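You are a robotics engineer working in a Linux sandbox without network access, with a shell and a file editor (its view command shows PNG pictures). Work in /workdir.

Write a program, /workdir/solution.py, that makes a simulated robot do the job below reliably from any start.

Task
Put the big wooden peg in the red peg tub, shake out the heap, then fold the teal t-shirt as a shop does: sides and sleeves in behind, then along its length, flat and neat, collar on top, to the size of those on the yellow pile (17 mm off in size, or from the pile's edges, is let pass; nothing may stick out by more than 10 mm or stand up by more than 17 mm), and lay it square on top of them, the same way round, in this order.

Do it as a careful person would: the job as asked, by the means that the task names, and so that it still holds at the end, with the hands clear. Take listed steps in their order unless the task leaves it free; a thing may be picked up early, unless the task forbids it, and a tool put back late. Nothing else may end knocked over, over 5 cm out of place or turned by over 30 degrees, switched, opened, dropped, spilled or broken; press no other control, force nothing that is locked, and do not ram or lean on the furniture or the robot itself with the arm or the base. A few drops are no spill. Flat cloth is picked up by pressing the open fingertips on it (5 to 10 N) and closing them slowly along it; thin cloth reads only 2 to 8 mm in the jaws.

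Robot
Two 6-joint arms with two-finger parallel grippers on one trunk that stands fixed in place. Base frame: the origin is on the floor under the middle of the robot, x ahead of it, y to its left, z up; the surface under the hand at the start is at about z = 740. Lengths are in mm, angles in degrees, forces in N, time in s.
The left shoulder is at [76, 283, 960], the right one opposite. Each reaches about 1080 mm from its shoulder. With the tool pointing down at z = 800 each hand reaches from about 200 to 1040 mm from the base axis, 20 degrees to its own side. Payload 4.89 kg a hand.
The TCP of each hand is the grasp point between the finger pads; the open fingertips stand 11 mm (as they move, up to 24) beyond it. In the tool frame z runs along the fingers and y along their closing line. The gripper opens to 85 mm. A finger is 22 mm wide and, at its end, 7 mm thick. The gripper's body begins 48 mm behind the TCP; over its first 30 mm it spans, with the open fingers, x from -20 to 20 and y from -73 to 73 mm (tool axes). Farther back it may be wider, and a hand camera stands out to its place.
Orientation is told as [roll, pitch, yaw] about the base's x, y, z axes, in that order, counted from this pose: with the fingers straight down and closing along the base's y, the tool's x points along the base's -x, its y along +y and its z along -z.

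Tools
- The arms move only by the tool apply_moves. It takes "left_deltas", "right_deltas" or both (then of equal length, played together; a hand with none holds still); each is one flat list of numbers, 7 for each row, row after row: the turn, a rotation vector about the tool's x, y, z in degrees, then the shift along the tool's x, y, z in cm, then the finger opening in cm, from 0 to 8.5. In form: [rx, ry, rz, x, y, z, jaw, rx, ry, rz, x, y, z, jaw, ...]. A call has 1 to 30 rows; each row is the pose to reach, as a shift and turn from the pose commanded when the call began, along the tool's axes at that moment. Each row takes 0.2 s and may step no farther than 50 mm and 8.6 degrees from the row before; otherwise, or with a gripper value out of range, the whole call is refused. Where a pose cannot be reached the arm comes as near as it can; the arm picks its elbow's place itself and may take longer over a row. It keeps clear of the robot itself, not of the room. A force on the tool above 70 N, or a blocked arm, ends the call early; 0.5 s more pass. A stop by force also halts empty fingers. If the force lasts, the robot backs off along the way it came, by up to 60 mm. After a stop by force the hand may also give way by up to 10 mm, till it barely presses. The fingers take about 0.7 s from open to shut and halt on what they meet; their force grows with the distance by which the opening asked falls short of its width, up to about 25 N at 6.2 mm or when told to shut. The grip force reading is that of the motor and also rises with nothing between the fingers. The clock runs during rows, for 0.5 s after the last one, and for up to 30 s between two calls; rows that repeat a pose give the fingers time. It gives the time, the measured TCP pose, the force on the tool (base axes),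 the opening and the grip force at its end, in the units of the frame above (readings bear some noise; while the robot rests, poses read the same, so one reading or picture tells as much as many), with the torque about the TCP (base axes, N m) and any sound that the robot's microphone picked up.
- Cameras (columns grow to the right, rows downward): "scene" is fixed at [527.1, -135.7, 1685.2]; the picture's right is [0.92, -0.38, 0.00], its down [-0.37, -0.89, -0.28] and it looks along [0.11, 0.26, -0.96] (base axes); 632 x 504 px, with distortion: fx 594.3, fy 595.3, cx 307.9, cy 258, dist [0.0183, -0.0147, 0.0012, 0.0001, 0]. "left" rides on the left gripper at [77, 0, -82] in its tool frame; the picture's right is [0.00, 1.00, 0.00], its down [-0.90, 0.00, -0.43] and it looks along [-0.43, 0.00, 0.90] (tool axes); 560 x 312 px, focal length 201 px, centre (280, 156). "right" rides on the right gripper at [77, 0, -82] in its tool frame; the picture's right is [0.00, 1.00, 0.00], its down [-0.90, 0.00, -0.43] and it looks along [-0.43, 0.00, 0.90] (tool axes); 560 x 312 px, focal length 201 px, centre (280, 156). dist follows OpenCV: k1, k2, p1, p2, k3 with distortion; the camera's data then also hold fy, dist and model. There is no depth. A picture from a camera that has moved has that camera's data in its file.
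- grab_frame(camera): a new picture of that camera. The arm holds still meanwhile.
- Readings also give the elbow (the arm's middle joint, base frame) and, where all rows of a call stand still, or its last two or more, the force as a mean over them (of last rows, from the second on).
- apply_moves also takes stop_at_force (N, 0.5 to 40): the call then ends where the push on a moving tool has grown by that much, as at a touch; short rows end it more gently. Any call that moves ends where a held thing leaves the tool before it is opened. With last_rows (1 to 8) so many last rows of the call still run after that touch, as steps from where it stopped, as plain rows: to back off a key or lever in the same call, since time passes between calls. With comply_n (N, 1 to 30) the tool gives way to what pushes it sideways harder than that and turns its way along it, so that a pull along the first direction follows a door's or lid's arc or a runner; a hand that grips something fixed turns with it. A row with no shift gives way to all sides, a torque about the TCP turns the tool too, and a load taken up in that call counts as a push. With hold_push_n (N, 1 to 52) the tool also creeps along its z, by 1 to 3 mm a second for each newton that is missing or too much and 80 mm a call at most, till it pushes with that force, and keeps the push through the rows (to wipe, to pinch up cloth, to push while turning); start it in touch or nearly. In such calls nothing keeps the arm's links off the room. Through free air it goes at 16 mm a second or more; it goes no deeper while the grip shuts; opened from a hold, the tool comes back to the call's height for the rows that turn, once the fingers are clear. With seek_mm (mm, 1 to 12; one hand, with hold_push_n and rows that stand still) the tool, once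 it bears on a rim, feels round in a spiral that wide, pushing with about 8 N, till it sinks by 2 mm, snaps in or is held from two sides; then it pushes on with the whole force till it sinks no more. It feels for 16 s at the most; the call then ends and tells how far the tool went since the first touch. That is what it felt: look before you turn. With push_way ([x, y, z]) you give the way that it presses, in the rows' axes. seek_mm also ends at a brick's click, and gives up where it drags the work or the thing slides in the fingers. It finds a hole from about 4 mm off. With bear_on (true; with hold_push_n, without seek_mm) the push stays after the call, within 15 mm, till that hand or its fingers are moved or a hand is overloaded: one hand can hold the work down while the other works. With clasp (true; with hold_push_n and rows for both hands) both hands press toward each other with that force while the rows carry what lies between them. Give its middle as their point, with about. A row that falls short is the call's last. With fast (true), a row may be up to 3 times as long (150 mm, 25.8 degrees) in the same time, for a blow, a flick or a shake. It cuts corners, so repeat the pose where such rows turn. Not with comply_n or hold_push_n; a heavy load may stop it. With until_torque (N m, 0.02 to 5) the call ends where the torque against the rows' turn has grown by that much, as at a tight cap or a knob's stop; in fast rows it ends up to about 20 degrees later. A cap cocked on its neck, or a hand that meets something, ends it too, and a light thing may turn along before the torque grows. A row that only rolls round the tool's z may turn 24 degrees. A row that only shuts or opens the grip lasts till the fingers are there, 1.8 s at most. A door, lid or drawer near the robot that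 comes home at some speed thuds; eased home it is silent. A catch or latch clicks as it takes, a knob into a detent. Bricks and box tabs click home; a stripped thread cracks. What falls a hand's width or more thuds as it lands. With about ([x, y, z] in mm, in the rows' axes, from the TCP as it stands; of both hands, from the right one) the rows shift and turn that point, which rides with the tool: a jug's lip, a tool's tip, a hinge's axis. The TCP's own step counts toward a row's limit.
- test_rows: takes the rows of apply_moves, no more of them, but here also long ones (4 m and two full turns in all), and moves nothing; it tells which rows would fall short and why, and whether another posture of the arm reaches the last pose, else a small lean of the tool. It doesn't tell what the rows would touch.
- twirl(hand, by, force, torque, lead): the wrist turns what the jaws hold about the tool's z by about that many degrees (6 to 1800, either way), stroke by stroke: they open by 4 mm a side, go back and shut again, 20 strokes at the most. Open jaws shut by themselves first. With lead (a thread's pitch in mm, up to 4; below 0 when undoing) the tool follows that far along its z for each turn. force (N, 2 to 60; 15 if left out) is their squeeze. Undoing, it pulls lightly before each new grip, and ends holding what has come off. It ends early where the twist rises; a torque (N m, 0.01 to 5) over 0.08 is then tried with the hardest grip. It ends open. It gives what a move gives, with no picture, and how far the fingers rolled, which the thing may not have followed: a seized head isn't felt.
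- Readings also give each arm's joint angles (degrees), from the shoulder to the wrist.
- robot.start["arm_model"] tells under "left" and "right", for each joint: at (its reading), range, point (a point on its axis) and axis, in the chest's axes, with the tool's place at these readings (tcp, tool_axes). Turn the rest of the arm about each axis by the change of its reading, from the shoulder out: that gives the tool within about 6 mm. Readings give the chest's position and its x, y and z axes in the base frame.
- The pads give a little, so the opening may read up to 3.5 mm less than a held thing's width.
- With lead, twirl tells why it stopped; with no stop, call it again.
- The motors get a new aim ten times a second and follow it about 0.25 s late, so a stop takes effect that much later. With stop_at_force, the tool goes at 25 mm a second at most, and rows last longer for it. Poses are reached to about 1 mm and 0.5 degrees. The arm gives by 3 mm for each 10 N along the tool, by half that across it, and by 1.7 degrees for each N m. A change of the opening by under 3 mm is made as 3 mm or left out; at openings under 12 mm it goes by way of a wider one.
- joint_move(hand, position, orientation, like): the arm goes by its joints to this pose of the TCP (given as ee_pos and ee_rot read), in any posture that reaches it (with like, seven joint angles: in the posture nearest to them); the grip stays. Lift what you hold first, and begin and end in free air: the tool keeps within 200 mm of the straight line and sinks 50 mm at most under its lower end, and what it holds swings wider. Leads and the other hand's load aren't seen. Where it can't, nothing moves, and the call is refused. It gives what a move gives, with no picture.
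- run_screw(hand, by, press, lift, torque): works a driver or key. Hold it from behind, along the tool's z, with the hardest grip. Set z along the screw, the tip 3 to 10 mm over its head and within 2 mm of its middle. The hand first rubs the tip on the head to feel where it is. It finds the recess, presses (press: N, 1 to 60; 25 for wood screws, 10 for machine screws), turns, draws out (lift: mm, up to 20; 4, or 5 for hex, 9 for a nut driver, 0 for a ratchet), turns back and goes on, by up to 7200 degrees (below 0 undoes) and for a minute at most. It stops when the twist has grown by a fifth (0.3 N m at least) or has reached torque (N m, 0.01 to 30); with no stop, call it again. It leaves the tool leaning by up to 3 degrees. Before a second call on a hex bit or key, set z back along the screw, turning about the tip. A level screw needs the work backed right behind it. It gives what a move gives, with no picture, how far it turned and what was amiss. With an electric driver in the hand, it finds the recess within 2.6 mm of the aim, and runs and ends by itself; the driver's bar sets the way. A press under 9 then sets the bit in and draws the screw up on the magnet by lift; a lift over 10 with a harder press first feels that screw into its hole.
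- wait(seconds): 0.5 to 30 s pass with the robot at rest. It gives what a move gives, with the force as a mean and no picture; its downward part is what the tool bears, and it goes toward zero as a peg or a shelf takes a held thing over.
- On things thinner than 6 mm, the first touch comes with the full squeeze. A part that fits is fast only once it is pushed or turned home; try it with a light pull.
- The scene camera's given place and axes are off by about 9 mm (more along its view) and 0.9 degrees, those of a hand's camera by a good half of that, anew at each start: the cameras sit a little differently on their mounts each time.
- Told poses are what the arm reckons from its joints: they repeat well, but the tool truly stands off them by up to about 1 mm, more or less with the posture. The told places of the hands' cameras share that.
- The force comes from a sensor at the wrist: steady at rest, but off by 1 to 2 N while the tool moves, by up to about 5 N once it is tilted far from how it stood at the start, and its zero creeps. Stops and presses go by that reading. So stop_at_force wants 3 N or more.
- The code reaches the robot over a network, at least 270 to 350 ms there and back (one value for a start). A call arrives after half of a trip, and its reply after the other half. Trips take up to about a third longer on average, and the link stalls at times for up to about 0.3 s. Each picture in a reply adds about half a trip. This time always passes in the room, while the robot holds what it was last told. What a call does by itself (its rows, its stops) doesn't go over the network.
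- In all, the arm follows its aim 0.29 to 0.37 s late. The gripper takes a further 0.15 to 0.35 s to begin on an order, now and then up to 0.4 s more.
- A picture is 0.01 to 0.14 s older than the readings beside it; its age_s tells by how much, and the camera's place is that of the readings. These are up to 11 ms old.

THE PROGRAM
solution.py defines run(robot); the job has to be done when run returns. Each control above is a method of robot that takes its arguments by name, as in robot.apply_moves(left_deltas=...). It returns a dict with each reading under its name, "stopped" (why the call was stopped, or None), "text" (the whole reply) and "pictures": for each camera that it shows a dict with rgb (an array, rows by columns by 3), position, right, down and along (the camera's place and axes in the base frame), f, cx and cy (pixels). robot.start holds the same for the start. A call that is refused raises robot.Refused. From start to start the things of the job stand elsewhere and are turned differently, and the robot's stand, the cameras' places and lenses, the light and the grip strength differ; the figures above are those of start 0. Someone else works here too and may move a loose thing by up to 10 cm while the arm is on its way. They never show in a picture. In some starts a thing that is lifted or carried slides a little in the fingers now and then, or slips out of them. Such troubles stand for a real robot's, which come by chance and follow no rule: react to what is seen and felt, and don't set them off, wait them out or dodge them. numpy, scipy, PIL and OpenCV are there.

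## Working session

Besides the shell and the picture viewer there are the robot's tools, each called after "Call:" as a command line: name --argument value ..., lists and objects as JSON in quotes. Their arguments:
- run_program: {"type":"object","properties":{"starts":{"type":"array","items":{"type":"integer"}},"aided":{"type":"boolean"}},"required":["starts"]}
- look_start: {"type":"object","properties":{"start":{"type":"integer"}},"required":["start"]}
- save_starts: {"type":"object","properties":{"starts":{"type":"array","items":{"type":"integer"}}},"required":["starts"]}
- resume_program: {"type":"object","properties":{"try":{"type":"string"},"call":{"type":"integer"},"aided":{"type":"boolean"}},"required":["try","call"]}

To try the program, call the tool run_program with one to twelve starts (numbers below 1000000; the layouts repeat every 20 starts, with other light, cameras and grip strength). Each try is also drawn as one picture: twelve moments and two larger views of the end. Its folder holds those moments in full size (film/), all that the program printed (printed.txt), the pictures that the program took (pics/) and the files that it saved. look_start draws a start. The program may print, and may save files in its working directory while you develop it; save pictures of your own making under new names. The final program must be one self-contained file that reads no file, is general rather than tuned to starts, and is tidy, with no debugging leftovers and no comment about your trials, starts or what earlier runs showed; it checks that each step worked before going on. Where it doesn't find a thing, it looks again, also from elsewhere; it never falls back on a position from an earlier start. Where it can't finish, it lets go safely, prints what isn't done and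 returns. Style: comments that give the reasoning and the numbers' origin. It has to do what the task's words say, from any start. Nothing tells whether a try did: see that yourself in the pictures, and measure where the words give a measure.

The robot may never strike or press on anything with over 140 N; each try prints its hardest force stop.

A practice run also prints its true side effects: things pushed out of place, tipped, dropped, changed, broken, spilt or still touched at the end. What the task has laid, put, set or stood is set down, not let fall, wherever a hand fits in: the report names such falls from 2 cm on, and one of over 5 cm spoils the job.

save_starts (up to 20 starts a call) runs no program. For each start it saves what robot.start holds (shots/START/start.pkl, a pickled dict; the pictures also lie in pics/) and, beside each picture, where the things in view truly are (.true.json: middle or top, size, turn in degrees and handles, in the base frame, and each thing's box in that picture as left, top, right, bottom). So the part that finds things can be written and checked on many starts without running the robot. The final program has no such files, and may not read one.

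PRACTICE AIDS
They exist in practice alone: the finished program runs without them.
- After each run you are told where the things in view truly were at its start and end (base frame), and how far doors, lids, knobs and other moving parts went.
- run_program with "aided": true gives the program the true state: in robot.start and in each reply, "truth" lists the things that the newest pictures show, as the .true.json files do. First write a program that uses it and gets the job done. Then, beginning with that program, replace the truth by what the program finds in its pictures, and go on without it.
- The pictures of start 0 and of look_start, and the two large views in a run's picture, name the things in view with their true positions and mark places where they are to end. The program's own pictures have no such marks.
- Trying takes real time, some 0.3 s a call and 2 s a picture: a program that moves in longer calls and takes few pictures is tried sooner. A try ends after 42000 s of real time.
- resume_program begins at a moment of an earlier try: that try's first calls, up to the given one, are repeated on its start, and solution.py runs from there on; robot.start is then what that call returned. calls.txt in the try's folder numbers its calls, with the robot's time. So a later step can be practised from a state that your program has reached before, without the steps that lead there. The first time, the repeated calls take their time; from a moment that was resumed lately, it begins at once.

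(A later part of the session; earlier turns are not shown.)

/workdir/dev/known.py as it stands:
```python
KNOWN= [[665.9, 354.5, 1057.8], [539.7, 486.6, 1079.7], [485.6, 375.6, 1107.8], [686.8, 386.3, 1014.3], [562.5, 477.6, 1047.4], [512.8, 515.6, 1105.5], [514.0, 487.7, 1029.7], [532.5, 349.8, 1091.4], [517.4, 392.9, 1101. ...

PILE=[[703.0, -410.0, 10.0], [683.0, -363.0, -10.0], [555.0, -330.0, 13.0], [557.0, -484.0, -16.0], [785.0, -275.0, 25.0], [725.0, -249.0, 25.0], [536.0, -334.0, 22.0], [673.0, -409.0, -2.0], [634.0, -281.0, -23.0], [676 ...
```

```bash
cd /workdir; cat dev/core.py; cat dev/cloth.py
```

```text
import math
from dataclasses import dataclass, field, replace
from functools import cached_property
from itertools import combinations, permutations, product

import cv2
import numpy as np
from scipy import ndimage, optimize
from scipy.spatial.transform import Rotation

HANDS = ("left", "right")
SIDE = {"left": 1.0, "right": -1.0}          # sign of y on each hand's own side
OTHER = {"left": "right", "right": "left"}


class Failed(Exception):
    """A step that cannot be finished."""


class Mishap(Failed):
    """The shirt did not do as meant; it can be spread out and folded anew."""


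# ---------------------------------------------------------------- geometry

def vec(*values):
    return np.array(values, float)


def unit(v):
    return np.asarray(v, float) / max(np.linalg.norm(v), 1e-9)


def heading(degrees):
    return vec(math.cos(math.radians(degrees)), math.sin(math.radians(degrees)))


def bearing(v):
    return math.degrees(math.atan2(v[1], v[0]))


def cross(a, b):
    return vec(a[1] * b[2] - a[2] * b[1], a[2] * b[0] - a[0] * b[2], a[0] * b[1] - a[1] * b[0])


def left_of(v):
    return vec(-v[1], v[0])


def wrap(angle, period=360.0):
    return (angle + period / 2) % period - period / 2


def at(xy, z):
    return vec(xy[0], xy[1], z)


# ---------------------------------------------------------------- the arms

FINGERS_DOWN = np.diag([-1.0, 1.0, -1.0])    # tool axes at roll = pitch = yaw = 0
TIP = 24.0                                   # shut fingertips beyond the TCP


@dataclass(frozen=True)
class Pose:
    """A hand's pose, told by the place of its shut fingertips.

    yaw is not wrapped, so that the wrist turns the way that is meant. lean is
    the level direction in which the fingers point, its length in degrees.
    """
    tip: np.ndarray
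    yaw: float = 0.0
    lean: np.ndarray = field(default_factory=lambda: np.zeros(2))
    jaw: float = 85.0

    @cached_property
    def axes(self):
        tilt = cv2.Rodrigues(np.radians([self.lean[1], -self.lean[0], 0.0]))[0]
        return tilt @ cv2.Rodrigues(np.radians([0.0, 0.0, self.yaw]))[0] @ FINGERS_DOWN

    @property
    def tcp(self):
        return self.tip - TIP * self.axes[:, 2]

    def but(self, **changes):
        return replace(self, **changes)

    def shifted(self, *shift):
        return self.but(tip=self.tip + vec(*shift))

    def toward(self, goal, t):
        return Pose(self.tip + t * (goal.tip - self.tip), self.yaw + t * (goal.yaw - self.yaw),
                    self.lean + t * (goal.lean - self.lean), goal.jaw)


# Link lengths, read off robot.start["arm_model"].
SHOULDER = vec(60.0, 420.0, 960.0)           # the left arm's; the right one mirrors it
UPPER_ARM, FOREARM, WRIST_OFFSET, WRIST_LINK, WRIST_TO_TCP = 425.0, 392.0, 134.0, 100.0, 242.0
STRETCH = UPPER_ARM + FOREARM - 8.0          # a fully stretched elbow is slow and inexact
FOLDED = 230.0                               # nearer than this, the wrist is over the trunk
MOST_LEAN = 55.0                             # beyond this the gripper's body comes down to the fingertips' level
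ARM_GAP = 58.0                               # the robot stops arms that are 45 mm apart by this model


def arm_links(hand, pose):
    """The arm as capsules (end, end, radius), or None if it cannot take the pose."""
    mirror = vec(1.0, SIDE[hand], 1.0)
    axes = pose.axes * mirror[:, None]
    tcp, along = pose.tcp * mirror, axes[:, 2]
    wrist3 = tcp - WRIST_TO_TCP * along
    out = (wrist3 - SHOULDER)[:2]
    if np.linalg.norm(out) < 2 * WRIST_OFFSET:
        return None
    forward = at(heading(bearing(out) + math.degrees(math.asin(WRIST_OFFSET / np.linalg.norm(out)))), 0)
    across = at(left_of(forward), 0)
    link = unit(cross(along, across))
    wrist2 = wrist3 - WRIST_LINK * link
    wrist1 = wrist2 + WRIST_OFFSET * across
    span = np.linalg.norm(wrist1 - SHOULDER)
    last_joint = math.degrees(math.atan2(-axes[:, 0] @ cross(link, along), -axes[:, 0] @ link))
    last_joint = SIDE[hand] * pose.yaw + wrap(last_joint - SIDE[hand] * pose.yaw)
    if not FOLDED < span <= STRETCH or abs(last_joint) > 168:
        return None
    line = (wrist1 - SHOULDER) / span
    foot = (span ** 2 + UPPER_ARM ** 2 - FOREARM ** 2) / (2 * span)
    elbow = SHOULDER + foot * line + math.sqrt(UPPER_ARM ** 2 - foot ** 2) * cross(line, across)
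    camera = tcp + axes @ vec(77, 0, -82)
    capsules = [(SHOULDER - WRIST_OFFSET * across, elbow - WRIST_OFFSET * across, 69),
                (elbow, wrist1, 45), (wrist1 + 15 * across, wrist2, 45),
                (wrist2 - 15 * link, wrist3, 45), (wrist3 - 15 * along, tcp - 100 * along, 45),
                (tcp - 60 * along - 45 * axes[:, 1], tcp - 60 * along + 45 * axes[:, 1], 24),
                (tcp - 95 * along, camera, 24)]
    capsules += [(tcp - 40 * along + finger, tcp + 10 * along + finger, 14)
                 for finger in (axes[:, 1] * (pose.jaw / 2 + 6) * side for side in (1, -1))]
    return [(a * mirror, b * mirror, radius) for a, b, radius in capsules]


def arm_clearance(poses):
    """The gap between the two arms; far below zero if one cannot take its pose."""
    balls = []
    for hand in HANDS:
        links = arm_links(hand, poses[hand])
        if links is None:
            return -1000.0
        balls.append(np.array([[*(a + t * (b - a)), radius] for a, b, radius in links
                               for t in np.linspace(0, 1, 2 + int(np.linalg.norm(b - a) / 30))]))
    left, right = balls
    gaps = np.linalg.norm(left[:, None, :3] - right[None, :, :3], axis=2) - left[:, 3:] - right[:, 3]
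    return float(gaps.min())


def within_reach(hand, pose):
    """The pose, leaning as little more as is needed to reach it; as it is if no lean helps."""
    outward = pose.tip[:2] - SHOULDER[:2] * vec(1, SIDE[hand])
    way = unit(outward) * (1 if np.linalg.norm(outward) > 600 else -1)       # away from the shoulder if far, else toward it
    for extra in range(0, 72):
        leaning = pose.but(lean=pose.lean + extra * way)
        if arm_links(hand, leaning):
            return leaning
    return pose


def keep_apart(poses, last=None):
    """Both hands' poses, with their leans changed as little as keeps the arms apart and in reach.

    Along a path the search starts from the last poses' leans, so that the arms stay on their sides of each other.
    """
    def cost(trial):
        return (sum(np.sum((pose.lean - poses[hand].lean) ** 2) + 40 * max(np.linalg.norm(pose.lean) - MOST_LEAN, 0) ** 2
                    for hand, pose in trial.items()) + 300 * max(ARM_GAP + 2 - arm_clearance(trial), 0))

    best = {hand: within_reach(hand, poses[hand].but(lean=(last or poses)[hand].lean)) for hand in HANDS}
    least = cost(best)
    for step in (8, 3):
        while least > 0:
            trials = [{**best, hand: best[hand].but(lean=best[hand].lean + step * heading(way))}
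                      for hand in HANDS for way in range(0, 360, 45)]
            costs = [cost(trial) for trial in trials]
            if min(costs) >= least:
                break
            best, least = trials[np.argmin(costs)], min(costs)
    return best


def path_apart(legs, start):
    """Legs for both hands, each changed by keep_apart."""
    path = [start]
    for leg in legs:
        path.append(keep_apart(leg, path[-1]))
    return path[1:]


def wrist_yaw(yaw, near, turn=0.0, most=135.0):
    """Of the yaws that give the same closing line, the one nearest to near that the wrist can take and turn on from."""
    yaws = wrap(yaw, 180) + vec(-180, 0, 180)
    return float(min(yaws, key=lambda y: abs(y - near) + 20 * max(0, abs(y) - most, abs(y + turn) - most)))


def limited_yaw(hand, place, yaw):
    """The yaw, held back so that the wrist keeps 20 degrees off its stops with the hand at that place."""
    ahead = bearing(place - SHOULDER[:2] * vec(1, SIDE[hand])) + SIDE[hand] * 11
    return float(np.clip(yaw, ahead - 155, ahead + 155))


def hand_points(pose, start=0):
    """Points at most 18 mm apart on the fingers, the gripper's body and the camera, from start mm behind the tips on."""
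    finger = pose.jaw / 2
    sections = ((4, 11, finger + 7), (20, 11, finger + 10), (38, 13, finger + 16), (55, 15, finger + 30), (72, 20, 70), (90, 20, 70))
    points = [(x * a, y * b / 4, -back) for back, x, y in sections if back > start for a in (-1, 0, 1) for b in range(-4, 5)]
    points += product((61, 79, 97), (-22, -7, 7, 22), (-90, -105, -120))
    return pose.tip + np.array(points) @ pose.axes.T


class Arms:
    """Moves the hands through poses in the base frame."""

    def __init__(self, robot):
        self.robot, self.reply, self.pose = robot, robot.start, {}
        self.obstacles = []                  # boxes that the hands pass over
        for hand in HANDS:
            self.pose[hand] = self.measured(hand, Pose(np.zeros(3)))

    def measured(self, hand, like):
        turn = Rotation.from_euler("xyz", self.reply[hand + "_ee_rot"], degrees=True)
        along = turn.apply([0.0, 0.0, -1.0])
        lean = unit(along[:2]) * math.degrees(math.acos(np.clip(-along[2], -1, 1)))
        spin = Rotation.from_rotvec([-lean[1], lean[0], 0.0], degrees=True) * turn
        yaw = like.yaw + wrap(spin.as_rotvec(degrees=True)[2] - like.yaw)
        return Pose(vec(*self.reply[hand + "_ee_pos"]) + TIP * along, yaw, lean, like.jaw)

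    def force(self, hand):
        return vec(*self.reply[hand + "_wrist_force"])

    def gap(self, hand):
        return self.reply[hand + "_finger_gap"]

    def is_free(self, pose):
        near = [box for box in self.obstacles if pose.tip[2] < box.top + 60]
        return not near or all(box.distance(hand_points(pose)).min() > 0 for box in near)

    def feasible(self, poses):
        """The poses, each leaning as far as its reach needs and raised till it is free of the obstacles."""
        result = {}
        for hand, pose in poses.items():
            while not self.is_free(within_reach(hand, pose)):
                pose = pose.shifted(0, 0, 3)
            if pose is not poses[hand] and pose.tip[2] > poses[hand].tip[2] + 4: DEV.setdefault("raised", []).append((hand[0], np.round(poses[hand].tip).tolist(), round(pose.tip[2] - poses[hand].tip[2])))  # DEV
            result[hand] = within_reach(hand, pose)
        return result

    def play(self, rows, **options):
        """Plays one pose a row for each hand; tells whether the rows ran to their end."""
        count = max(len(path) for path in rows.values())
        for first in range(0, count, 30):
            deltas, last = {}, {}
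            for hand, path in rows.items():
                axes, origin, numbers = self.pose[hand].axes, self.pose[hand].tcp, []
                for k in range(first, min(count, first + 30)):
                    last[hand] = pose = path[min(k, len(path) - 1)]
                    numbers += [*Rotation.from_matrix(axes.T @ pose.axes).as_rotvec(degrees=True),
                                *(axes.T @ (pose.tcp - origin) / 10), pose.jaw / 10]
                deltas[hand + "_deltas"] = [float(x) for x in numbers]
            self.reply = self.robot.apply_moves(**deltas, **options)
            arrived = not self.reply["stopped"]
            for hand, goal in last.items():
                arrived &= self.note_pose(hand, goal, free=not options.keys() & {"hold_push_n", "stop_at_force"})
            if not arrived:
                log("  not arrived:", self.reply["stopped"], [l for l in self.reply["text"].split("\n") if ":" not in l[:45]], {h: (np.round(g.tip), np.round(self.pose[h].tip)) for h, g in last.items()})  # DEV
                return False
        return True

    def note_pose(self, hand, goal, free):
        """Keeps track of the commanded pose, from which the next rows count."""
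        now = self.measured(hand, goal)
        twist = angle_between(now, goal)
        load = np.linalg.norm(self.force(hand))
        if twist < 1.0 + 0.3 * load:
            now = goal.but(tip=now.tip)
        if load > 3:            # the arm gives by 0.3 mm a newton along the tool, by half that across
            along = now.axes[:, 2]
            now = now.but(tip=now.tip - 0.15 * (self.force(hand) + (self.force(hand) @ along) * along))
        self.pose[hand] = now
        return not free or (np.linalg.norm(now.tip - goal.tip) < 12 and twist < 6)

    def rows(self, legs, step=45.0, turn=8.0):
        """Rows through legs (each: hand -> pose) on straight lines, both hands in time."""
        now = {hand: self.pose[hand] for leg in legs for hand in leg}
        rows = {hand: [pose] for hand, pose in now.items()}
        for leg in legs:
            goal = {**now, **self.feasible(leg)}
            for point in map(self.feasible, between(now, goal, step, turn)):
                for row in between({hand: path[-1] for hand, path in rows.items()}, point, step + 3, turn + 0.4):
                    for hand in rows:
                        rows[hand].append(row[hand])
            now = goal
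        return {hand: path[1:] for hand, path in rows.items()}

    def move(self, *legs, step=45.0, turn=8.0, **options):
        DEV["raised"] = []  # DEV
        rows = self.rows(legs, step, turn)  # DEV
        if DEV["raised"]: log("RAISED", DEV["stage"], max(DEV["raised"], key=lambda r: r[2]))  # DEV
        return self.play(self.rows(legs, step, turn), **options)

    def travel(self, goal, *then):
        """Goes through free air to goal, by a way that keeps the arms apart, and on through further legs."""
        now = dict(self.pose)
        goal = {**now, **{hand: within_reach(hand, pose) for hand, pose in goal.items()}}
        wide = lambda poses: {hand: pose.shifted(-40, SIDE[hand] * 130, 0) for hand, pose in poses.items()}
        enough = min(ARM_GAP, arm_clearance(now), arm_clearance(goal)) - 4
        best = (-np.inf, None)
        over = lambda hand: [{hand: now[hand].shifted(0, SIDE[hand] * 200, 100)}, {OTHER[hand]: goal[OTHER[hand]]},
                             {hand: goal[hand].shifted(0, 0, 100)}, goal]
        for route in ([goal], *([{hand: goal[hand]}, goal] for hand in HANDS), [wide(now), wide(goal), goal], *map(over, HANDS)):
            rows = self.rows(route)
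            gap = min(arm_clearance(dict(zip(rows, row))) for row in zip(*rows.values()))
            best = max(best, (gap, route), key=lambda entry: entry[0])
            if gap >= enough:
                break
        return self.move(*best[1], *then)


def between(start, goal, step, turn):
    """Evenly spaced rows from start to goal, none longer than step (mm) and turn (degrees)."""
    count = 1
    for hand, a in start.items():
        b = goal[hand]
        swing = math.hypot(b.yaw - a.yaw, np.linalg.norm(b.lean - a.lean))
        way = np.linalg.norm(b.tip - a.tip) + TIP * math.radians(np.linalg.norm(b.lean - a.lean))
        count = max(count, math.ceil(way / step), math.ceil(swing / turn))
    while True:
        rows = [{hand: a.toward(goal[hand], k / count) for hand, a in start.items()} for k in range(count + 1)]
        if all(angle_between(a[hand], b[hand]) <= turn for a, b in zip(rows, rows[1:]) for hand in start):
            return rows[1:]
        count += 1


def angle_between(a, b):
    return math.degrees(math.acos(np.clip((np.trace(a.axes.T @ b.axes) - 1) / 2, -1, 1)))


# ---------------------------------------------------------------- reading the shirt

BODY_WIDTH, SHIRT_LENGTH, SLEEVE_SPAN = 306.0, 435.0, 470.0     # of the shirt lying flat


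class Cloth:
    """The teal shirt's outline as seen from above."""

    def __init__(self, pictures, grid, tabletop):
        self.pictures, self.grid = pictures, grid
        self.rgb, seen = top_view(pictures, grid)
        teal = is_teal(self.rgb) & seen
        self.area = teal.sum() * grid.step ** 2
        if self.area < 5000:
            self.area = 0
            return
        # The white sun on its front is 2 to 3 times as bright as the cloth, and has at most 1.25 times
        # as much red as blue; the pale board has 1.4 times. A bright floor can look the same.
        light = self.rgb.sum(axis=2)
        hull = cv2.fillConvexPoly(np.zeros(grid.shape, np.uint8), cv2.convexHull(np.argwhere(largest_patch(teal))[:, ::-1].astype(np.int32)), 1)
        sun = (~teal & (light > 1.7 * np.median(light[teal])) & (self.rgb[..., 0] < 1.32 * self.rgb[..., 2])
               & (hull > 0) & tabletop.grown(-8).holds(grid.places))
        self.mask = largest_patch(teal | ndimage.binary_dilation(sun, iterations=2) & (hull > 0))
        self.face_up = largest_patch(sun & self.mask).sum() * grid.step ** 2 > 300      # the whole disc has 1800 mm2
        self.print_area = largest_patch(sun & self.mask).sum() * grid.step ** 2  # DEV
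        self.whole = not (ndimage.binary_dilation(self.mask) & ~ndimage.binary_erosion(seen)).any()
        rim = cv2.findContours(self.mask.astype(np.uint8), cv2.RETR_EXTERNAL, cv2.CHAIN_APPROX_NONE)[0][0]
        rim = ndimage.gaussian_filter1d(grid.place(rim[:, 0, ::-1]), 1.0, axis=0, mode="wrap")
        way = np.r_[0, np.cumsum(np.linalg.norm(np.diff(rim, axis=0), axis=1))]
        self.points = np.stack([np.interp(np.arange(0, way[-1], 2.0), way, xy) for xy in rim.T], axis=1)
        self.middle = (self.points.min(axis=0) + self.points.max(axis=0)) / 2

    def covers(self, places):
        cells = np.moveaxis(self.grid.cell(places), -1, 0)
        return ndimage.map_coordinates(self.mask, cells, order=0)

    def share(self, frame, us, vs):
        """Which part of a rectangle in a frame is covered."""
        u, v = np.meshgrid(np.arange(*us, 5.0), np.arange(*vs, 5.0))
        return self.covers(frame.place(u[..., None], v[..., None])).mean()

    def corners(self):
        """Outward corners as (place, direction, sharpness); a right angle has a sharpness of 15."""
        bulge = self.points - (np.roll(self.points, 11, axis=0) + np.roll(self.points, -11, axis=0)) / 2
        sharpness = np.linalg.norm(bulge, axis=1) * self.covers(self.points - bulge)
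        peaks = (sharpness > 6) & (sharpness == ndimage.maximum_filter1d(sharpness, 21, mode="wrap"))
        return [(self.points[k], unit(bulge[k]), sharpness[k]) for k in np.flatnonzero(peaks)]

    def corner_pairs(self):
        """Pairs of corners, first those most likely to be the sleeves: sharp and far apart."""
        def merit(pair):
            (a, _, sharp_a), (b, _, sharp_b) = pair
            return np.linalg.norm(a - b) + 4 * (sharp_a + sharp_b)

        return sorted(combinations(self.corners(), 2), key=merit, reverse=True)

    def end_pairs(self, way):
        """Pairs of corners, first those that bound the end of the cloth that lies that way."""
        def merit(pair):
            return sum(place @ heading(bearing(way) + turn) + 2 * sharpness for (place, _, sharpness), turn in zip(pair, (50, -50)))

        return sorted((pair for pair in permutations(self.corners(), 2) if np.linalg.norm(pair[0][0] - pair[1][0]) > 95),
                      key=merit, reverse=True)

    def hem(self, expected):
        """The hem, if it lies open, as a frame that points to the collar.

        It is the straight edge between two corners behind which the cloth is one body wide.
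        A side can look much the same, so the expected direction of the collar decides close calls.
        """
        best = (0.75, None)
        for (a, _, _), (b, _, _) in self.corner_pairs():
            width, axis = np.linalg.norm(a - b), left_of(unit(a - b))
            hem = Box((a + b) / 2, axis if axis @ (self.middle - a) > 0 else -axis, width=width)
            if 250 < width < 325 and hem.local(self.points)[:, 0].min() > -28:
                beside = max(self.share(hem, (20, 110), vs) for vs in ((-205, -175), (175, 205)))
                score = (min(self.share(hem, us, (-130, 131)) for us in ((18, 45), (45, 150)))
                         - beside - abs(width - 292) / 300 + 0.15 * (hem.axis @ expected))
                best = max(best, (score, hem), key=lambda entry: entry[0])
        return best[1]

    def neck(self, frame):
        """The middle between the collar's tips, given a frame whose u runs from the collar to the hem.

        The tips are the ends of the convex hull's edge that bridges the neck.
        """
        local = frame.local(self.points)
        hull = cv2.approxPolyDP(cv2.convexHull(local.astype(np.float32)), 1.5, True)[:, 0]
        middle = (local[:, 0].min() + local[:, 0].max()) / 2
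        for a, b in zip(hull, np.roll(hull, 1, axis=0)):
            if a[0] < middle and a[1] * b[1] <= 0 and 75 < np.linalg.norm(a - b) < 135:
                return frame.place(*(a + b) / 2)
        return None

    def from_collar(self, frame):
        """The frame, shifted along its axis so that u counts from the collar's tips, 52 mm to either side."""
        local = frame.local(self.points)
        tips = [local[np.abs(local[:, 1] - side * 50) < 25, 0].min(initial=40) for side in (1, -1)]
        return replace(frame, centre=frame.place(np.mean(tips), 0))

    def edge(self, frame, side, start, end):
        """The outermost point (u, distance from the middle line) on one side, between two values of u."""
        local = frame.local(self.points) * (1, side)
        local = local[(local[:, 0] >= start) & (local[:, 0] <= end)]
        return local[np.argmax(local[:, 1])] if len(local) else vec(start, 0)

    def end(self, frame, v):
        """The largest u of the cloth, in a strip as wide as a finger."""
        local = frame.local(self.points)
        return local[np.abs(local[:, 1] - v) < 11, 0].max(initial=-40)

    def sides(self, frame, us):
        """How far the cloth reaches to the left and to the right of the middle line, at each value of u."""
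        return np.array([[self.edge(frame, side, u - 8, u + 8)[1] for u in us] for side in (1, -1)])

    def centred(self, frame, start, end):
        """The frame, shifted and turned onto the cloth's middle line between two values of u."""
        us = np.linspace(start, end, 12)
        left, right = self.sides(frame, us)
        slope, offset = np.polyfit(us, (left - right) / 2, 1)
        return Box(frame.place(0, offset), heading(bearing(frame.axis) + math.degrees(slope)), width=np.mean(left + right))

    def boxed(self, frame):
        """The box round the cloth that has the frame's axis."""
        local = frame.local(self.points)
        return Box(frame.place(*(local.min(axis=0) + local.max(axis=0)) / 2), frame.axis, *np.ptp(local, axis=0))

    def flat_shirt(self, hem):
        """The shirt's frame, from the neck to the hem, if it lies spread out and face down."""
        neck = self.neck(Box(hem.centre, -hem.axis))
        if neck is None or self.face_up:
            return None
        shirt = Box(neck, unit(hem.centre - neck), np.linalg.norm(hem.centre - neck))
        body = np.array([[self.edge(shirt, side, u, u + 10)[1] for side in (1, -1)] for u in range(210, 391, 30)])
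        shoulders = [self.edge(shirt, side, 40, 90)[1] for side in (1, -1)]
        log("flat?", round(shirt.length), body.round().T.tolist(), np.round(shoulders), round(bearing(shirt.axis), 1), round(bearing(-hem.axis), 1))  # DEV
        # A sleeve with a rumpled cuff still reaches 188 mm from the middle here, one that has flopped over less than 180.
        spread = (abs(shirt.length - SHIRT_LENGTH) < 30 and body.sum(axis=1).mean() > BODY_WIDTH - 8
                  and body.min() > BODY_WIDTH / 2 - 20 and min(shoulders) > 183)
        return shirt if spread else None

    def standing_up(self, base):
        """How far the highest part stands above the cloth's usual height, and where. Heights blur within 16 mm of the outline."""
        grid = replace(self.grid, half=(120, 105), step=1.5)
        heights, score = relief(self.pictures, grid, base + np.arange(0, 75, 2.0))
        inside = ndimage.distance_transform_edt(self.mask) * self.grid.step > 16
        sure = ndimage.map_coordinates(inside, np.moveaxis(self.grid.cell(grid.places), -1, 0), order=0) & (score > 0.5)
        if not sure.any():
            return 0.0, self.middle
        usual, top = np.percentile(heights[sure], (50, 99))
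        return top - usual, np.median(grid.places[sure & (heights >= top)], axis=0)
```

```bash
cd /workdir; cat dev/fs.py; python3 dev/fs.py 022 | cut -c1-330; python3 dev/sum.py 022 | cut -c1-300; cat dev/dry.py
```

```text
# fs.py PRE: side-fold plans and where the hem corners ended
import sys,glob,re,numpy as np
for pre in sys.argv[1].split(','):
  for run in sorted(glob.glob(f'/workdir/runs/{pre}_start*')):
    L=open(run+'/log.txt').read().split('\n'); plans=[]; T=None
    for l in L:
        if l.startswith('look') and '{' in l: T=eval(l[l.index('{'):])
        if l.startswith('flat?'): plans=[]; T0=T
        if l.startswith('fold side') and '[' in l:
            P=eval(l[l.index('['):].replace('array','')); far=max(P,key=lambda p:p[1][0]); near=min(P,key=lambda p:p[1][0])
            plans.append('c%5d %s u%3d y%3d l%3d,%3d>%3d,%3d nv%3d'%(float(l.split()[3]),far[0],far[1][0],far[2],*far[3],*far[4],abs(near[1][1])))
        if l.startswith('profile'):
            m=re.match(r'profile \[([^\]]*)\] (\S+)',l); c=np.array(m[1].split(),float); a=np.radians(float(m[2])); ax=np.array([np.cos(a),np.sin(a)]); prof=l
            if len(plans)==2:
                f=lambda p:(round((np.array(p[:2])-c)@ax),round((np.array(p[:2])-c)@[-ax[1],ax[0]]),round(p[2]-740))
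                h=sorted(map(f,T['own_corners'][:2]),key=lambda p:p[1])
                print(run[-3:],'R',plans[0],'%-14s'%str(h[0]).replace(' ',''),'| L',plans[1],str(h[1]).replace(' ','')); plans=[]
300 R c 3392 r u355 y -1 l  0,  0>  7,-23 nv236 (378,-97,32)   | L c 2849 l u385 y -1 l 16,  0> 22, 11 nv239 (419,59,17)
301 R c  296 l u385 y  4 l 12,  1>  2,-31 nv242 (423,-56,14)   | L c 1919 l u355 y  4 l -4,  0> -3, 31 nv233 (431,53,20)
302 R c    0 l u385 y  4 l  0,  0>  2,-30 nv200 (424,-36,18)   | L c   66 l u385 y  4 l  0,  0> -2, 29 nv238 (426,25,20)
304 R c  728 l u385 y -3 l 20, -1> -2,-38 nv239 (427,-59,20)   | L c 5828 r u346 y 27 l 35, 18>  2, 34 nv199 (378,84,26)
305 R c  462 l u385 y  2 l 12,  0> -1,-32 nv236 (420,-42,17)   | L c 2526 l u355 y  2 l  0,  0>  0, 30 nv247 (422,12,22)
306 R c    1 l u385 y -1 l  0,  0>  0,-30 nv197 (426,-36,23)   | L c    1 l u385 y -1 l  0,  0>  0, 30 nv200 (425,28,17)
308 R c  232 r u385 y  0 l  0,  0>  7,-24 nv240 (429,-35,21)   | L c 2663 l u385 y  0 l -4,  0>  0, 31 nv216 (422,38,18)
309 R c  226 l u385 y  2 l  0,  0>  0,-31 nv244 (410,-35,37)   | L c  402 l u385 y  2 l  0,  0> -2, 30 nv240 (423,38,9)
313 R c   18 r u385 y  5 l  0,  0>  2,-30 nv191 (407,-37,14)   | L c    1 l u385 y  5 l  0,  0> -2, 30 nv237 (421,34,35)
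316 R c  146 l u385 y  4 l  0,  0>  0,-31 nv241 (409,-56,42)   | L c  273 l u385 y  4 l -4,  0> -2, 30 nv239 (422,45,16)
318 R c   59 l u385 y  1 l  0,  0>  0,-29 nv190 (429,-44,20)   | L c 1602 l u385 y  1 l  0,  0>  0, 30 nv248 (425,34,21)
319 R c 1372 l u385 y  1 l 28,  1>  2,-31 nv191 (411,-48,26)   | L c 3400 r u352 y 11 l 35,  7>  3, 32 nv238 (415,32,36)
300 [-9 0.72] . . sh[230/224] S176 P239x175 w17 w21 true 215x161 top 32 V240x236[48,42,22,8] !the folded shirt is off in size b!
301 [-13 0.72] . . sh[210/224] S186 P242x182 w19 true 208x155 top 36 V221x206[17,15,2,8] !the folded shirt is off in size b!
302 [-9 0.62] . . sh[213/205] S179 P230x184 w9 w14 true 190x142 top 43 V208x185[19,20,2,10] !the folded shirt is off in size b!
304 [-9 0.72] . . sh[202/221] S182 !the sides do not stay folded!
305 [-13 0.72] . . sh[220/217] S181 P232x182 w14 w18 true 199x153 top 38 V219x189[11,8,1,8]
306 [-9 0.62] . . sh[201/203] S183 P233x192 w23 true 194x186 top 35 V220x209[20,18,2,8] !the folded shirt is off in size b!
308 [-9 0.72] . . sh[222/233] S183 P235x183 w16 w21 true 188x175 top 43 V217x188[11,13,3,12]
309 [-13 0.72] . . sh[216/234] S180 P246x179 w17 w20 true 211x142 top 35 V232x188[4,7,3,8]
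313 [-13 0.72] . . sh[213/197] S185 P245x188 !the shoulders cannot be pinched!
316 [-9 0.72] . . sh[221/224] S186 P235x188 w23 true 200x161 top 35 V221x196[8,12,2,10]
318 [-9 0.62] . . sh[223/196] S186 P227x187 w16 w21 true 186x173 top 40 V212x195[16,9,2,10]
319 [-13 0.62] . . sh[222/197] S174 P234x186 w15 w21 true 193x175 top 44 V207x196[19,21,2,12] !the folded shirt is off in size b!
# dry run: ideal arms, paper-fold cloth, synthetic top views. usage: dry.py [layouts]
import sys,os,re,traceback,time; sys.path.insert(0,'/workdir/dev')
os.environ['OMP_NUM_THREADS']='1'; os.environ['OPENBLAS_NUM_THREADS']='1'
import numpy as np, cv2
cv2.setNumThreads(1)
from scipy.spatial.transform import Rotation as Rot
os.chdir('/workdir')
from lib0 import start,truth
from known import PILE
FRONT=[520,470,370,320,520,520,320,470,370,420,420,320,370,370,420,470,420,420,470,520]
O0=(0,3,4,7,8,9,11,12,15,16,17)
D=np.diag([-1.,1,-1]); H=('left','right')
hd=lambda a:np.array([np.cos(np.radians(a)),np.sin(np.radians(a))]); lf=lambda v:np.array([-v[1],v[0]])
def dense(poly):
    poly=np.array(poly,float); g=np.mgrid[-300:500:2.,-300:300:2.].reshape(2,-1).T
    from matplotlib.path import Path
    return g[Path(poly).contains_points(g)]
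def dense(poly):
    m=np.zeros((500,400),np.uint8); cv2.fillPoly(m,[np.round((np.array(poly,float)[:,::-1]+(400,400))/2).astype(np.int32)],1)
    return np.argwhere(m)*2.-400
half=[(0,52),(45,135),(108,230),(172,182),(165,153),(435,150)]
SHIRT=dense([(25,0)]+half+[(u,-v) for u,v in half[::-1]])
class Fake:
    class Refused(Exception): pass
    def __init__(s,i,ns):
        s.i=i; s.start=start(i); s.T=truth(i); s.ns=ns; s.r=dict(s.start); s.t=0; s.minclr=999; s.bad=0; s.calls=0; s.minobs=999
        s.peg=np.array(s.T['big wooden peg']['centre'][:2]),s.T['big wooden peg']['yaw']
        t=s.T['red peg tub']; s.tub=ns['Box'](np.array(t['centre'][:2]),hd(t['yaw']+90),140,90,780)
        s.pile=ns['Box'](np.array(PILE[i][:2]),hd(PILE[i][2]),218,183,791)
        c=np.array(s.T['teal t-shirt']['centre'][:2]); sg=1 if i in O0 else -1
        s.cloth=c+sg*dense([(104,70),(40,80),(-30,60),(-60,0),(-112,-72),(-50,-100),(20,-95),(85,-30)]); s.sun=None
        s.held={}; s.state='heap'; s.high=0; s.tips={}
    def apply_moves(s,**k):
        f=3 if k.get('fast') else 1; seq={}; s.calls+=1; ns=s.ns
        for h in H:
            p=np.array(s.r[h+'_ee_pos']);R=Rot.from_euler('xyz',s.r[h+'_ee_rot'],degrees=True).as_matrix()@D
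            rows=np.array(k.get(h+'_deltas',[0]*6+[min(s.r.get(h+'_jaw',85),85)/10])).reshape(-1,7); assert len(rows)<=30
            prev=np.zeros(7); seq[h]=[]
            for r in rows:
                assert np.linalg.norm(r[3:6]-prev[3:6])<=5*f and np.degrees((Rot.from_rotvec(prev[:3],degrees=True).inv()*Rot.from_rotvec(r[:3],degrees=True)).magnitude())<=8.6*f and 0<=r[6]<=8.5,(h,r,prev)
                prev=r; seq[h].append((p+R@r[3:6]*10,R@Rot.from_rotvec(r[:3],degrees=True).as_matrix(),r[6]*10))
        n=max(map(len,seq.values())); s.t+=0.9; s.r['stopped']=None; s.r['text']=''
        for i in range(n):
            P={}; s.t+=0.2
            for h in seq:
                p,R,j=seq[h][min(i,len(seq[h])-1)]
                s.r[h+'_ee_pos']=list(p); s.r[h+'_ee_rot']=list(Rot.from_matrix(R@D).as_euler('xyz',degrees=True)); s.r[h+'_jaw']=j
                A=ns['Arms'].__new__(ns['Arms']); A.reply=s.r; P[h]=A.measured(h,ns['Pose'](np.zeros(3),jaw=j,yaw=s.tips[h].yaw if h in s.tips else 0))
                tip=P[h].tip; s.tips[h]=P[h]
                if j<1 and h not in s.held and s.r[h+'_finger_gap']>10 and tip[2]<860:
                    if np.linalg.norm(tip[:2]-s.peg[0])<8 and tip[2]<750: s.held[h]='peg'
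                    elif np.linalg.norm(s.cloth-tip[:2],axis=1).min()<8 and 'hold_push_n' in k: s.held[h]=tip[:2].copy(); s.high=0
                if h in s.held: s.high=max(s.high,tip[2])
                s.r[h+'_finger_gap']=max(j,0 if h not in s.held else 18 if isinstance(s.held[h],str) else 6)
                floor=791 if s.pile.distance(tip[None]*[1,1,0])[0]<0 else 746 if s.tub.distance(tip[None]*[1,1,0])[0]<0 else 740
                if k.get('stop_at_force') and tip[2]<floor: s.r['stopped']='force'; s.r[h+'_ee_pos'][2]+=floor-tip[2]
                pts=ns['hand_points'](P[h]); o=min(s.tub.distance(pts).min(),s.pile.distance(pts).min())
                if ns['DEV']['stage'] not in('survey',) and o<min(s.minobs-3,0) and floor==740: s.minobs=o; s.say('obstacle %.0f'%o,P)
            if k.get('stop_at_force') and len(s.held)==2 and np.linalg.norm(P['left'].tip-P['right'].tip)>(268 if s.state=='hem' else 465): s.r['stopped']='force'
            rel=[h for h in s.held if s.r[h+'_jaw']>20]
            if rel: s.release(rel,P)
            st=ns['STRETCH']; ns['STRETCH']=816; c=ns['arm_clearance'](P); ns['STRETCH']=st
            if c<48 and c<s.minclr-3 and s.bad<3: s.bad+=1; s.say('clr %.0f'%c,P)
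            s.minclr=min(s.minclr,c)
            if s.r['stopped']: break
        if 'hold_push_n' in k and s.ns['DEV']['stage']=='pile':
            for h in H:
                if h+'_deltas' in k and s.r[h+'_jaw']>40 and 748<s.tips[h].tip[2]<760: s.r[h+'_ee_pos'][2]-=s.tips[h].tip[2]-743
        s.r['t']=round(s.t,1)
        return dict(s.r)
    def say(s,w,P): print('  L%d %s t%.0f %s'%(s.i,s.ns['DEV']['stage'],s.t,w),[(np.round(p.tip).astype(int).tolist(),round(p.yaw),np.round(p.lean).astype(int).tolist()) for p in P.values()])
    def release(s,rel,P):
        a=[s.held.pop(h) for h in rel]
        if len(rel)==1 and s.held and s.high>880: return
        if isinstance(a[0],str): s.peg=P[rel[0]].tip[:2],P[rel[0]].yaw; return
        a=np.mean(a,axis=0); b=np.mean([P[h].tip[:2] for h in rel],axis=0)
        if len(rel)==2:
            ac=P['left'].tip[:2]-P['right'].tip[:2]; w=np.linalg.norm(ac); ac/=w; fw=-lf(ac)
        if len(rel)==1 and s.high>900: s.cloth=b+dense([(0,0),(-100,70),(-380,120),(-420,-60),(-120,-60)]); s.sun=None; s.state='mess'
        elif s.ns['DEV']['stage'] in('pile','hang','laid','open','pinch','page'):
            q=SHIRT[(SHIRT[:,0]<226)&(abs(SHIRT[:,1])<92)]; s.cloth=b+fw*(62-q[:,:1])+ac*q[:,1:]; s.state='done'; s.sun=b-fw*100
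        elif s.high>1050 and w>350:
            q=SHIRT[SHIRT[:,0]>88]; s.cloth=b+fw*(q[:,:1]-108)+ac*q[:,1:]; s.state='hem'
            s.sun=b+fw*10 if s.i not in O0 else None
            if os.environ.get('FLIP'): s.sun=b+fw*10 if s.i in O0 else None
        elif s.high>1050:
            s.cloth=b+fw*(SHIRT[:,:1]-400)+ac*SHIRT[:,1:]; s.sun=None; s.state='flat'
        else:
            n=(a-b)/np.linalg.norm(a-b); m=(a+b)/2-n*(10 if len(rel)==2 else 0); d=(s.cloth-m)@n
            near=np.ones(len(d),bool) if len(rel)==2 else abs((s.cloth-a)@lf(n))<150
            s.cloth=s.cloth-2*(np.maximum(d,0)*near)[:,None]*n
    def wait(s,seconds): return dict(s.r)
    def grab_frame(s,camera):
        s.t+=0.6; d=dict(s.start['pictures'][camera])
        if camera!='scene':
            R=Rot.from_euler('xyz',s.r[camera+'_ee_rot'],degrees=True).as_matrix()@D
            d.update(position=np.array(s.r[camera+'_ee_pos'])+R@[77,0,-82],right=R@[0,1,0],down=R@[-.903,0,-.43],along=R@[-.43,0,.903])
        return dict(pictures={camera:d})
    def top_view(s,pictures,grid):
        ns=s.ns; seen=s.real(pictures,grid)[1]; pl=grid.place(np.indices(grid.shape).transpose(1,2,0))
        im=np.zeros(grid.shape+(3,),np.float32); im[:]=(140,103,70)
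        inb=lambda b:(abs(b.local(pl))<(b.length/2,b.width/2)).all(2)
        im[inb(s.tub)]=(160,70,65); im[inb(s.pile)]=(200,165,80)
        r=np.linalg.norm(pl-s.pile.place(90,0),axis=2); im[(abs(r-40)<3)&inb(s.pile)]*=0.7
        pb=ns['Box'](s.peg[0],hd(s.peg[1]),90,18); bar=inb(pb); im*=1-0.6*ns['blur'](bar,7/grid.step)[...,None]
        q=pb.local(pl); im[bar&(abs(q[...,1])>-0.17*(q[...,0]+3))]=(190,150,100)
        m=np.zeros(grid.shape,np.uint8); c=np.round(grid.cell(s.cloth)).astype(int); c=c[(c>=0).all(1)&(c<grid.shape).all(1)]; m[c[:,0],c[:,1]]=1
        m=cv2.morphologyEx(m,cv2.MORPH_CLOSE,np.ones((5,5),np.uint8)); im[m>0]=(65,105,100)
        if s.sun is not None: im[np.linalg.norm(pl-s.sun,axis=2)<24]=230
        return im,seen
def one(i):
    ns={'__name__':'sol'}; import types; mod=types.ModuleType('sol'); sys.modules['sol']=mod; ns=mod.__dict__
    exec(compile(open('/workdir/solution.py').read(),'/workdir/solution.py','exec'),ns)
    f=Fake(i,ns); os.makedirs(f'/tmp/dry/{i}',exist_ok=True); os.chdir(f'/tmp/dry/{i}'); os.system('rm -f *')
    ns.setdefault('DEV',{'stage':'?'})
    f.real=ns['top_view']; ns['top_view']=f.top_view; ns['calibrate']=lambda *a:{h:np.zeros(6) for h in H}
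    ns['find_front_edge']=lambda *a:ns['Box'](np.array([FRONT[i]+10.,0]),hd(0)); ns['keep']=lambda *a:ns['DEV'].update(n=ns['DEV']['n']+1)
    ns['Cloth'].standing_up=lambda *a:(float(os.environ.get('HUMP',8)),f.pile.place(40,0))
    t=time.process_time(); ns['print']=lambda *a,**k:print(*a,**k) if k or 'Not' in str(a[0]) else None
    try: ns['run'](f)
    except Exception: print(i,[l.strip()[:150] for l in traceback.format_exc().split('\n') if 'solution.py' in l or 'Error' in l][-3:])
    os.chdir('/workdir'); L=open(f'/tmp/dry/{i}/log.txt').read()
    print('L%d %s t %.0f calls %d cpu %.0f clr %.0f'%(i,f.state,f.t,f.calls,time.process_time()-t,f.minclr),re.findall('MISHAP (.*)',L)[:3],re.findall('RAISED (.*)',L)[:3],L.count('== spread'),flush=True)
if __name__=='__main__':
    from multiprocessing import Pool
    with Pool(os.cpu_count(),maxtasksperchild=1) as p: p.map(one,[int(a) for a in sys.argv[1:]] or range(20),chunksize=1)
```

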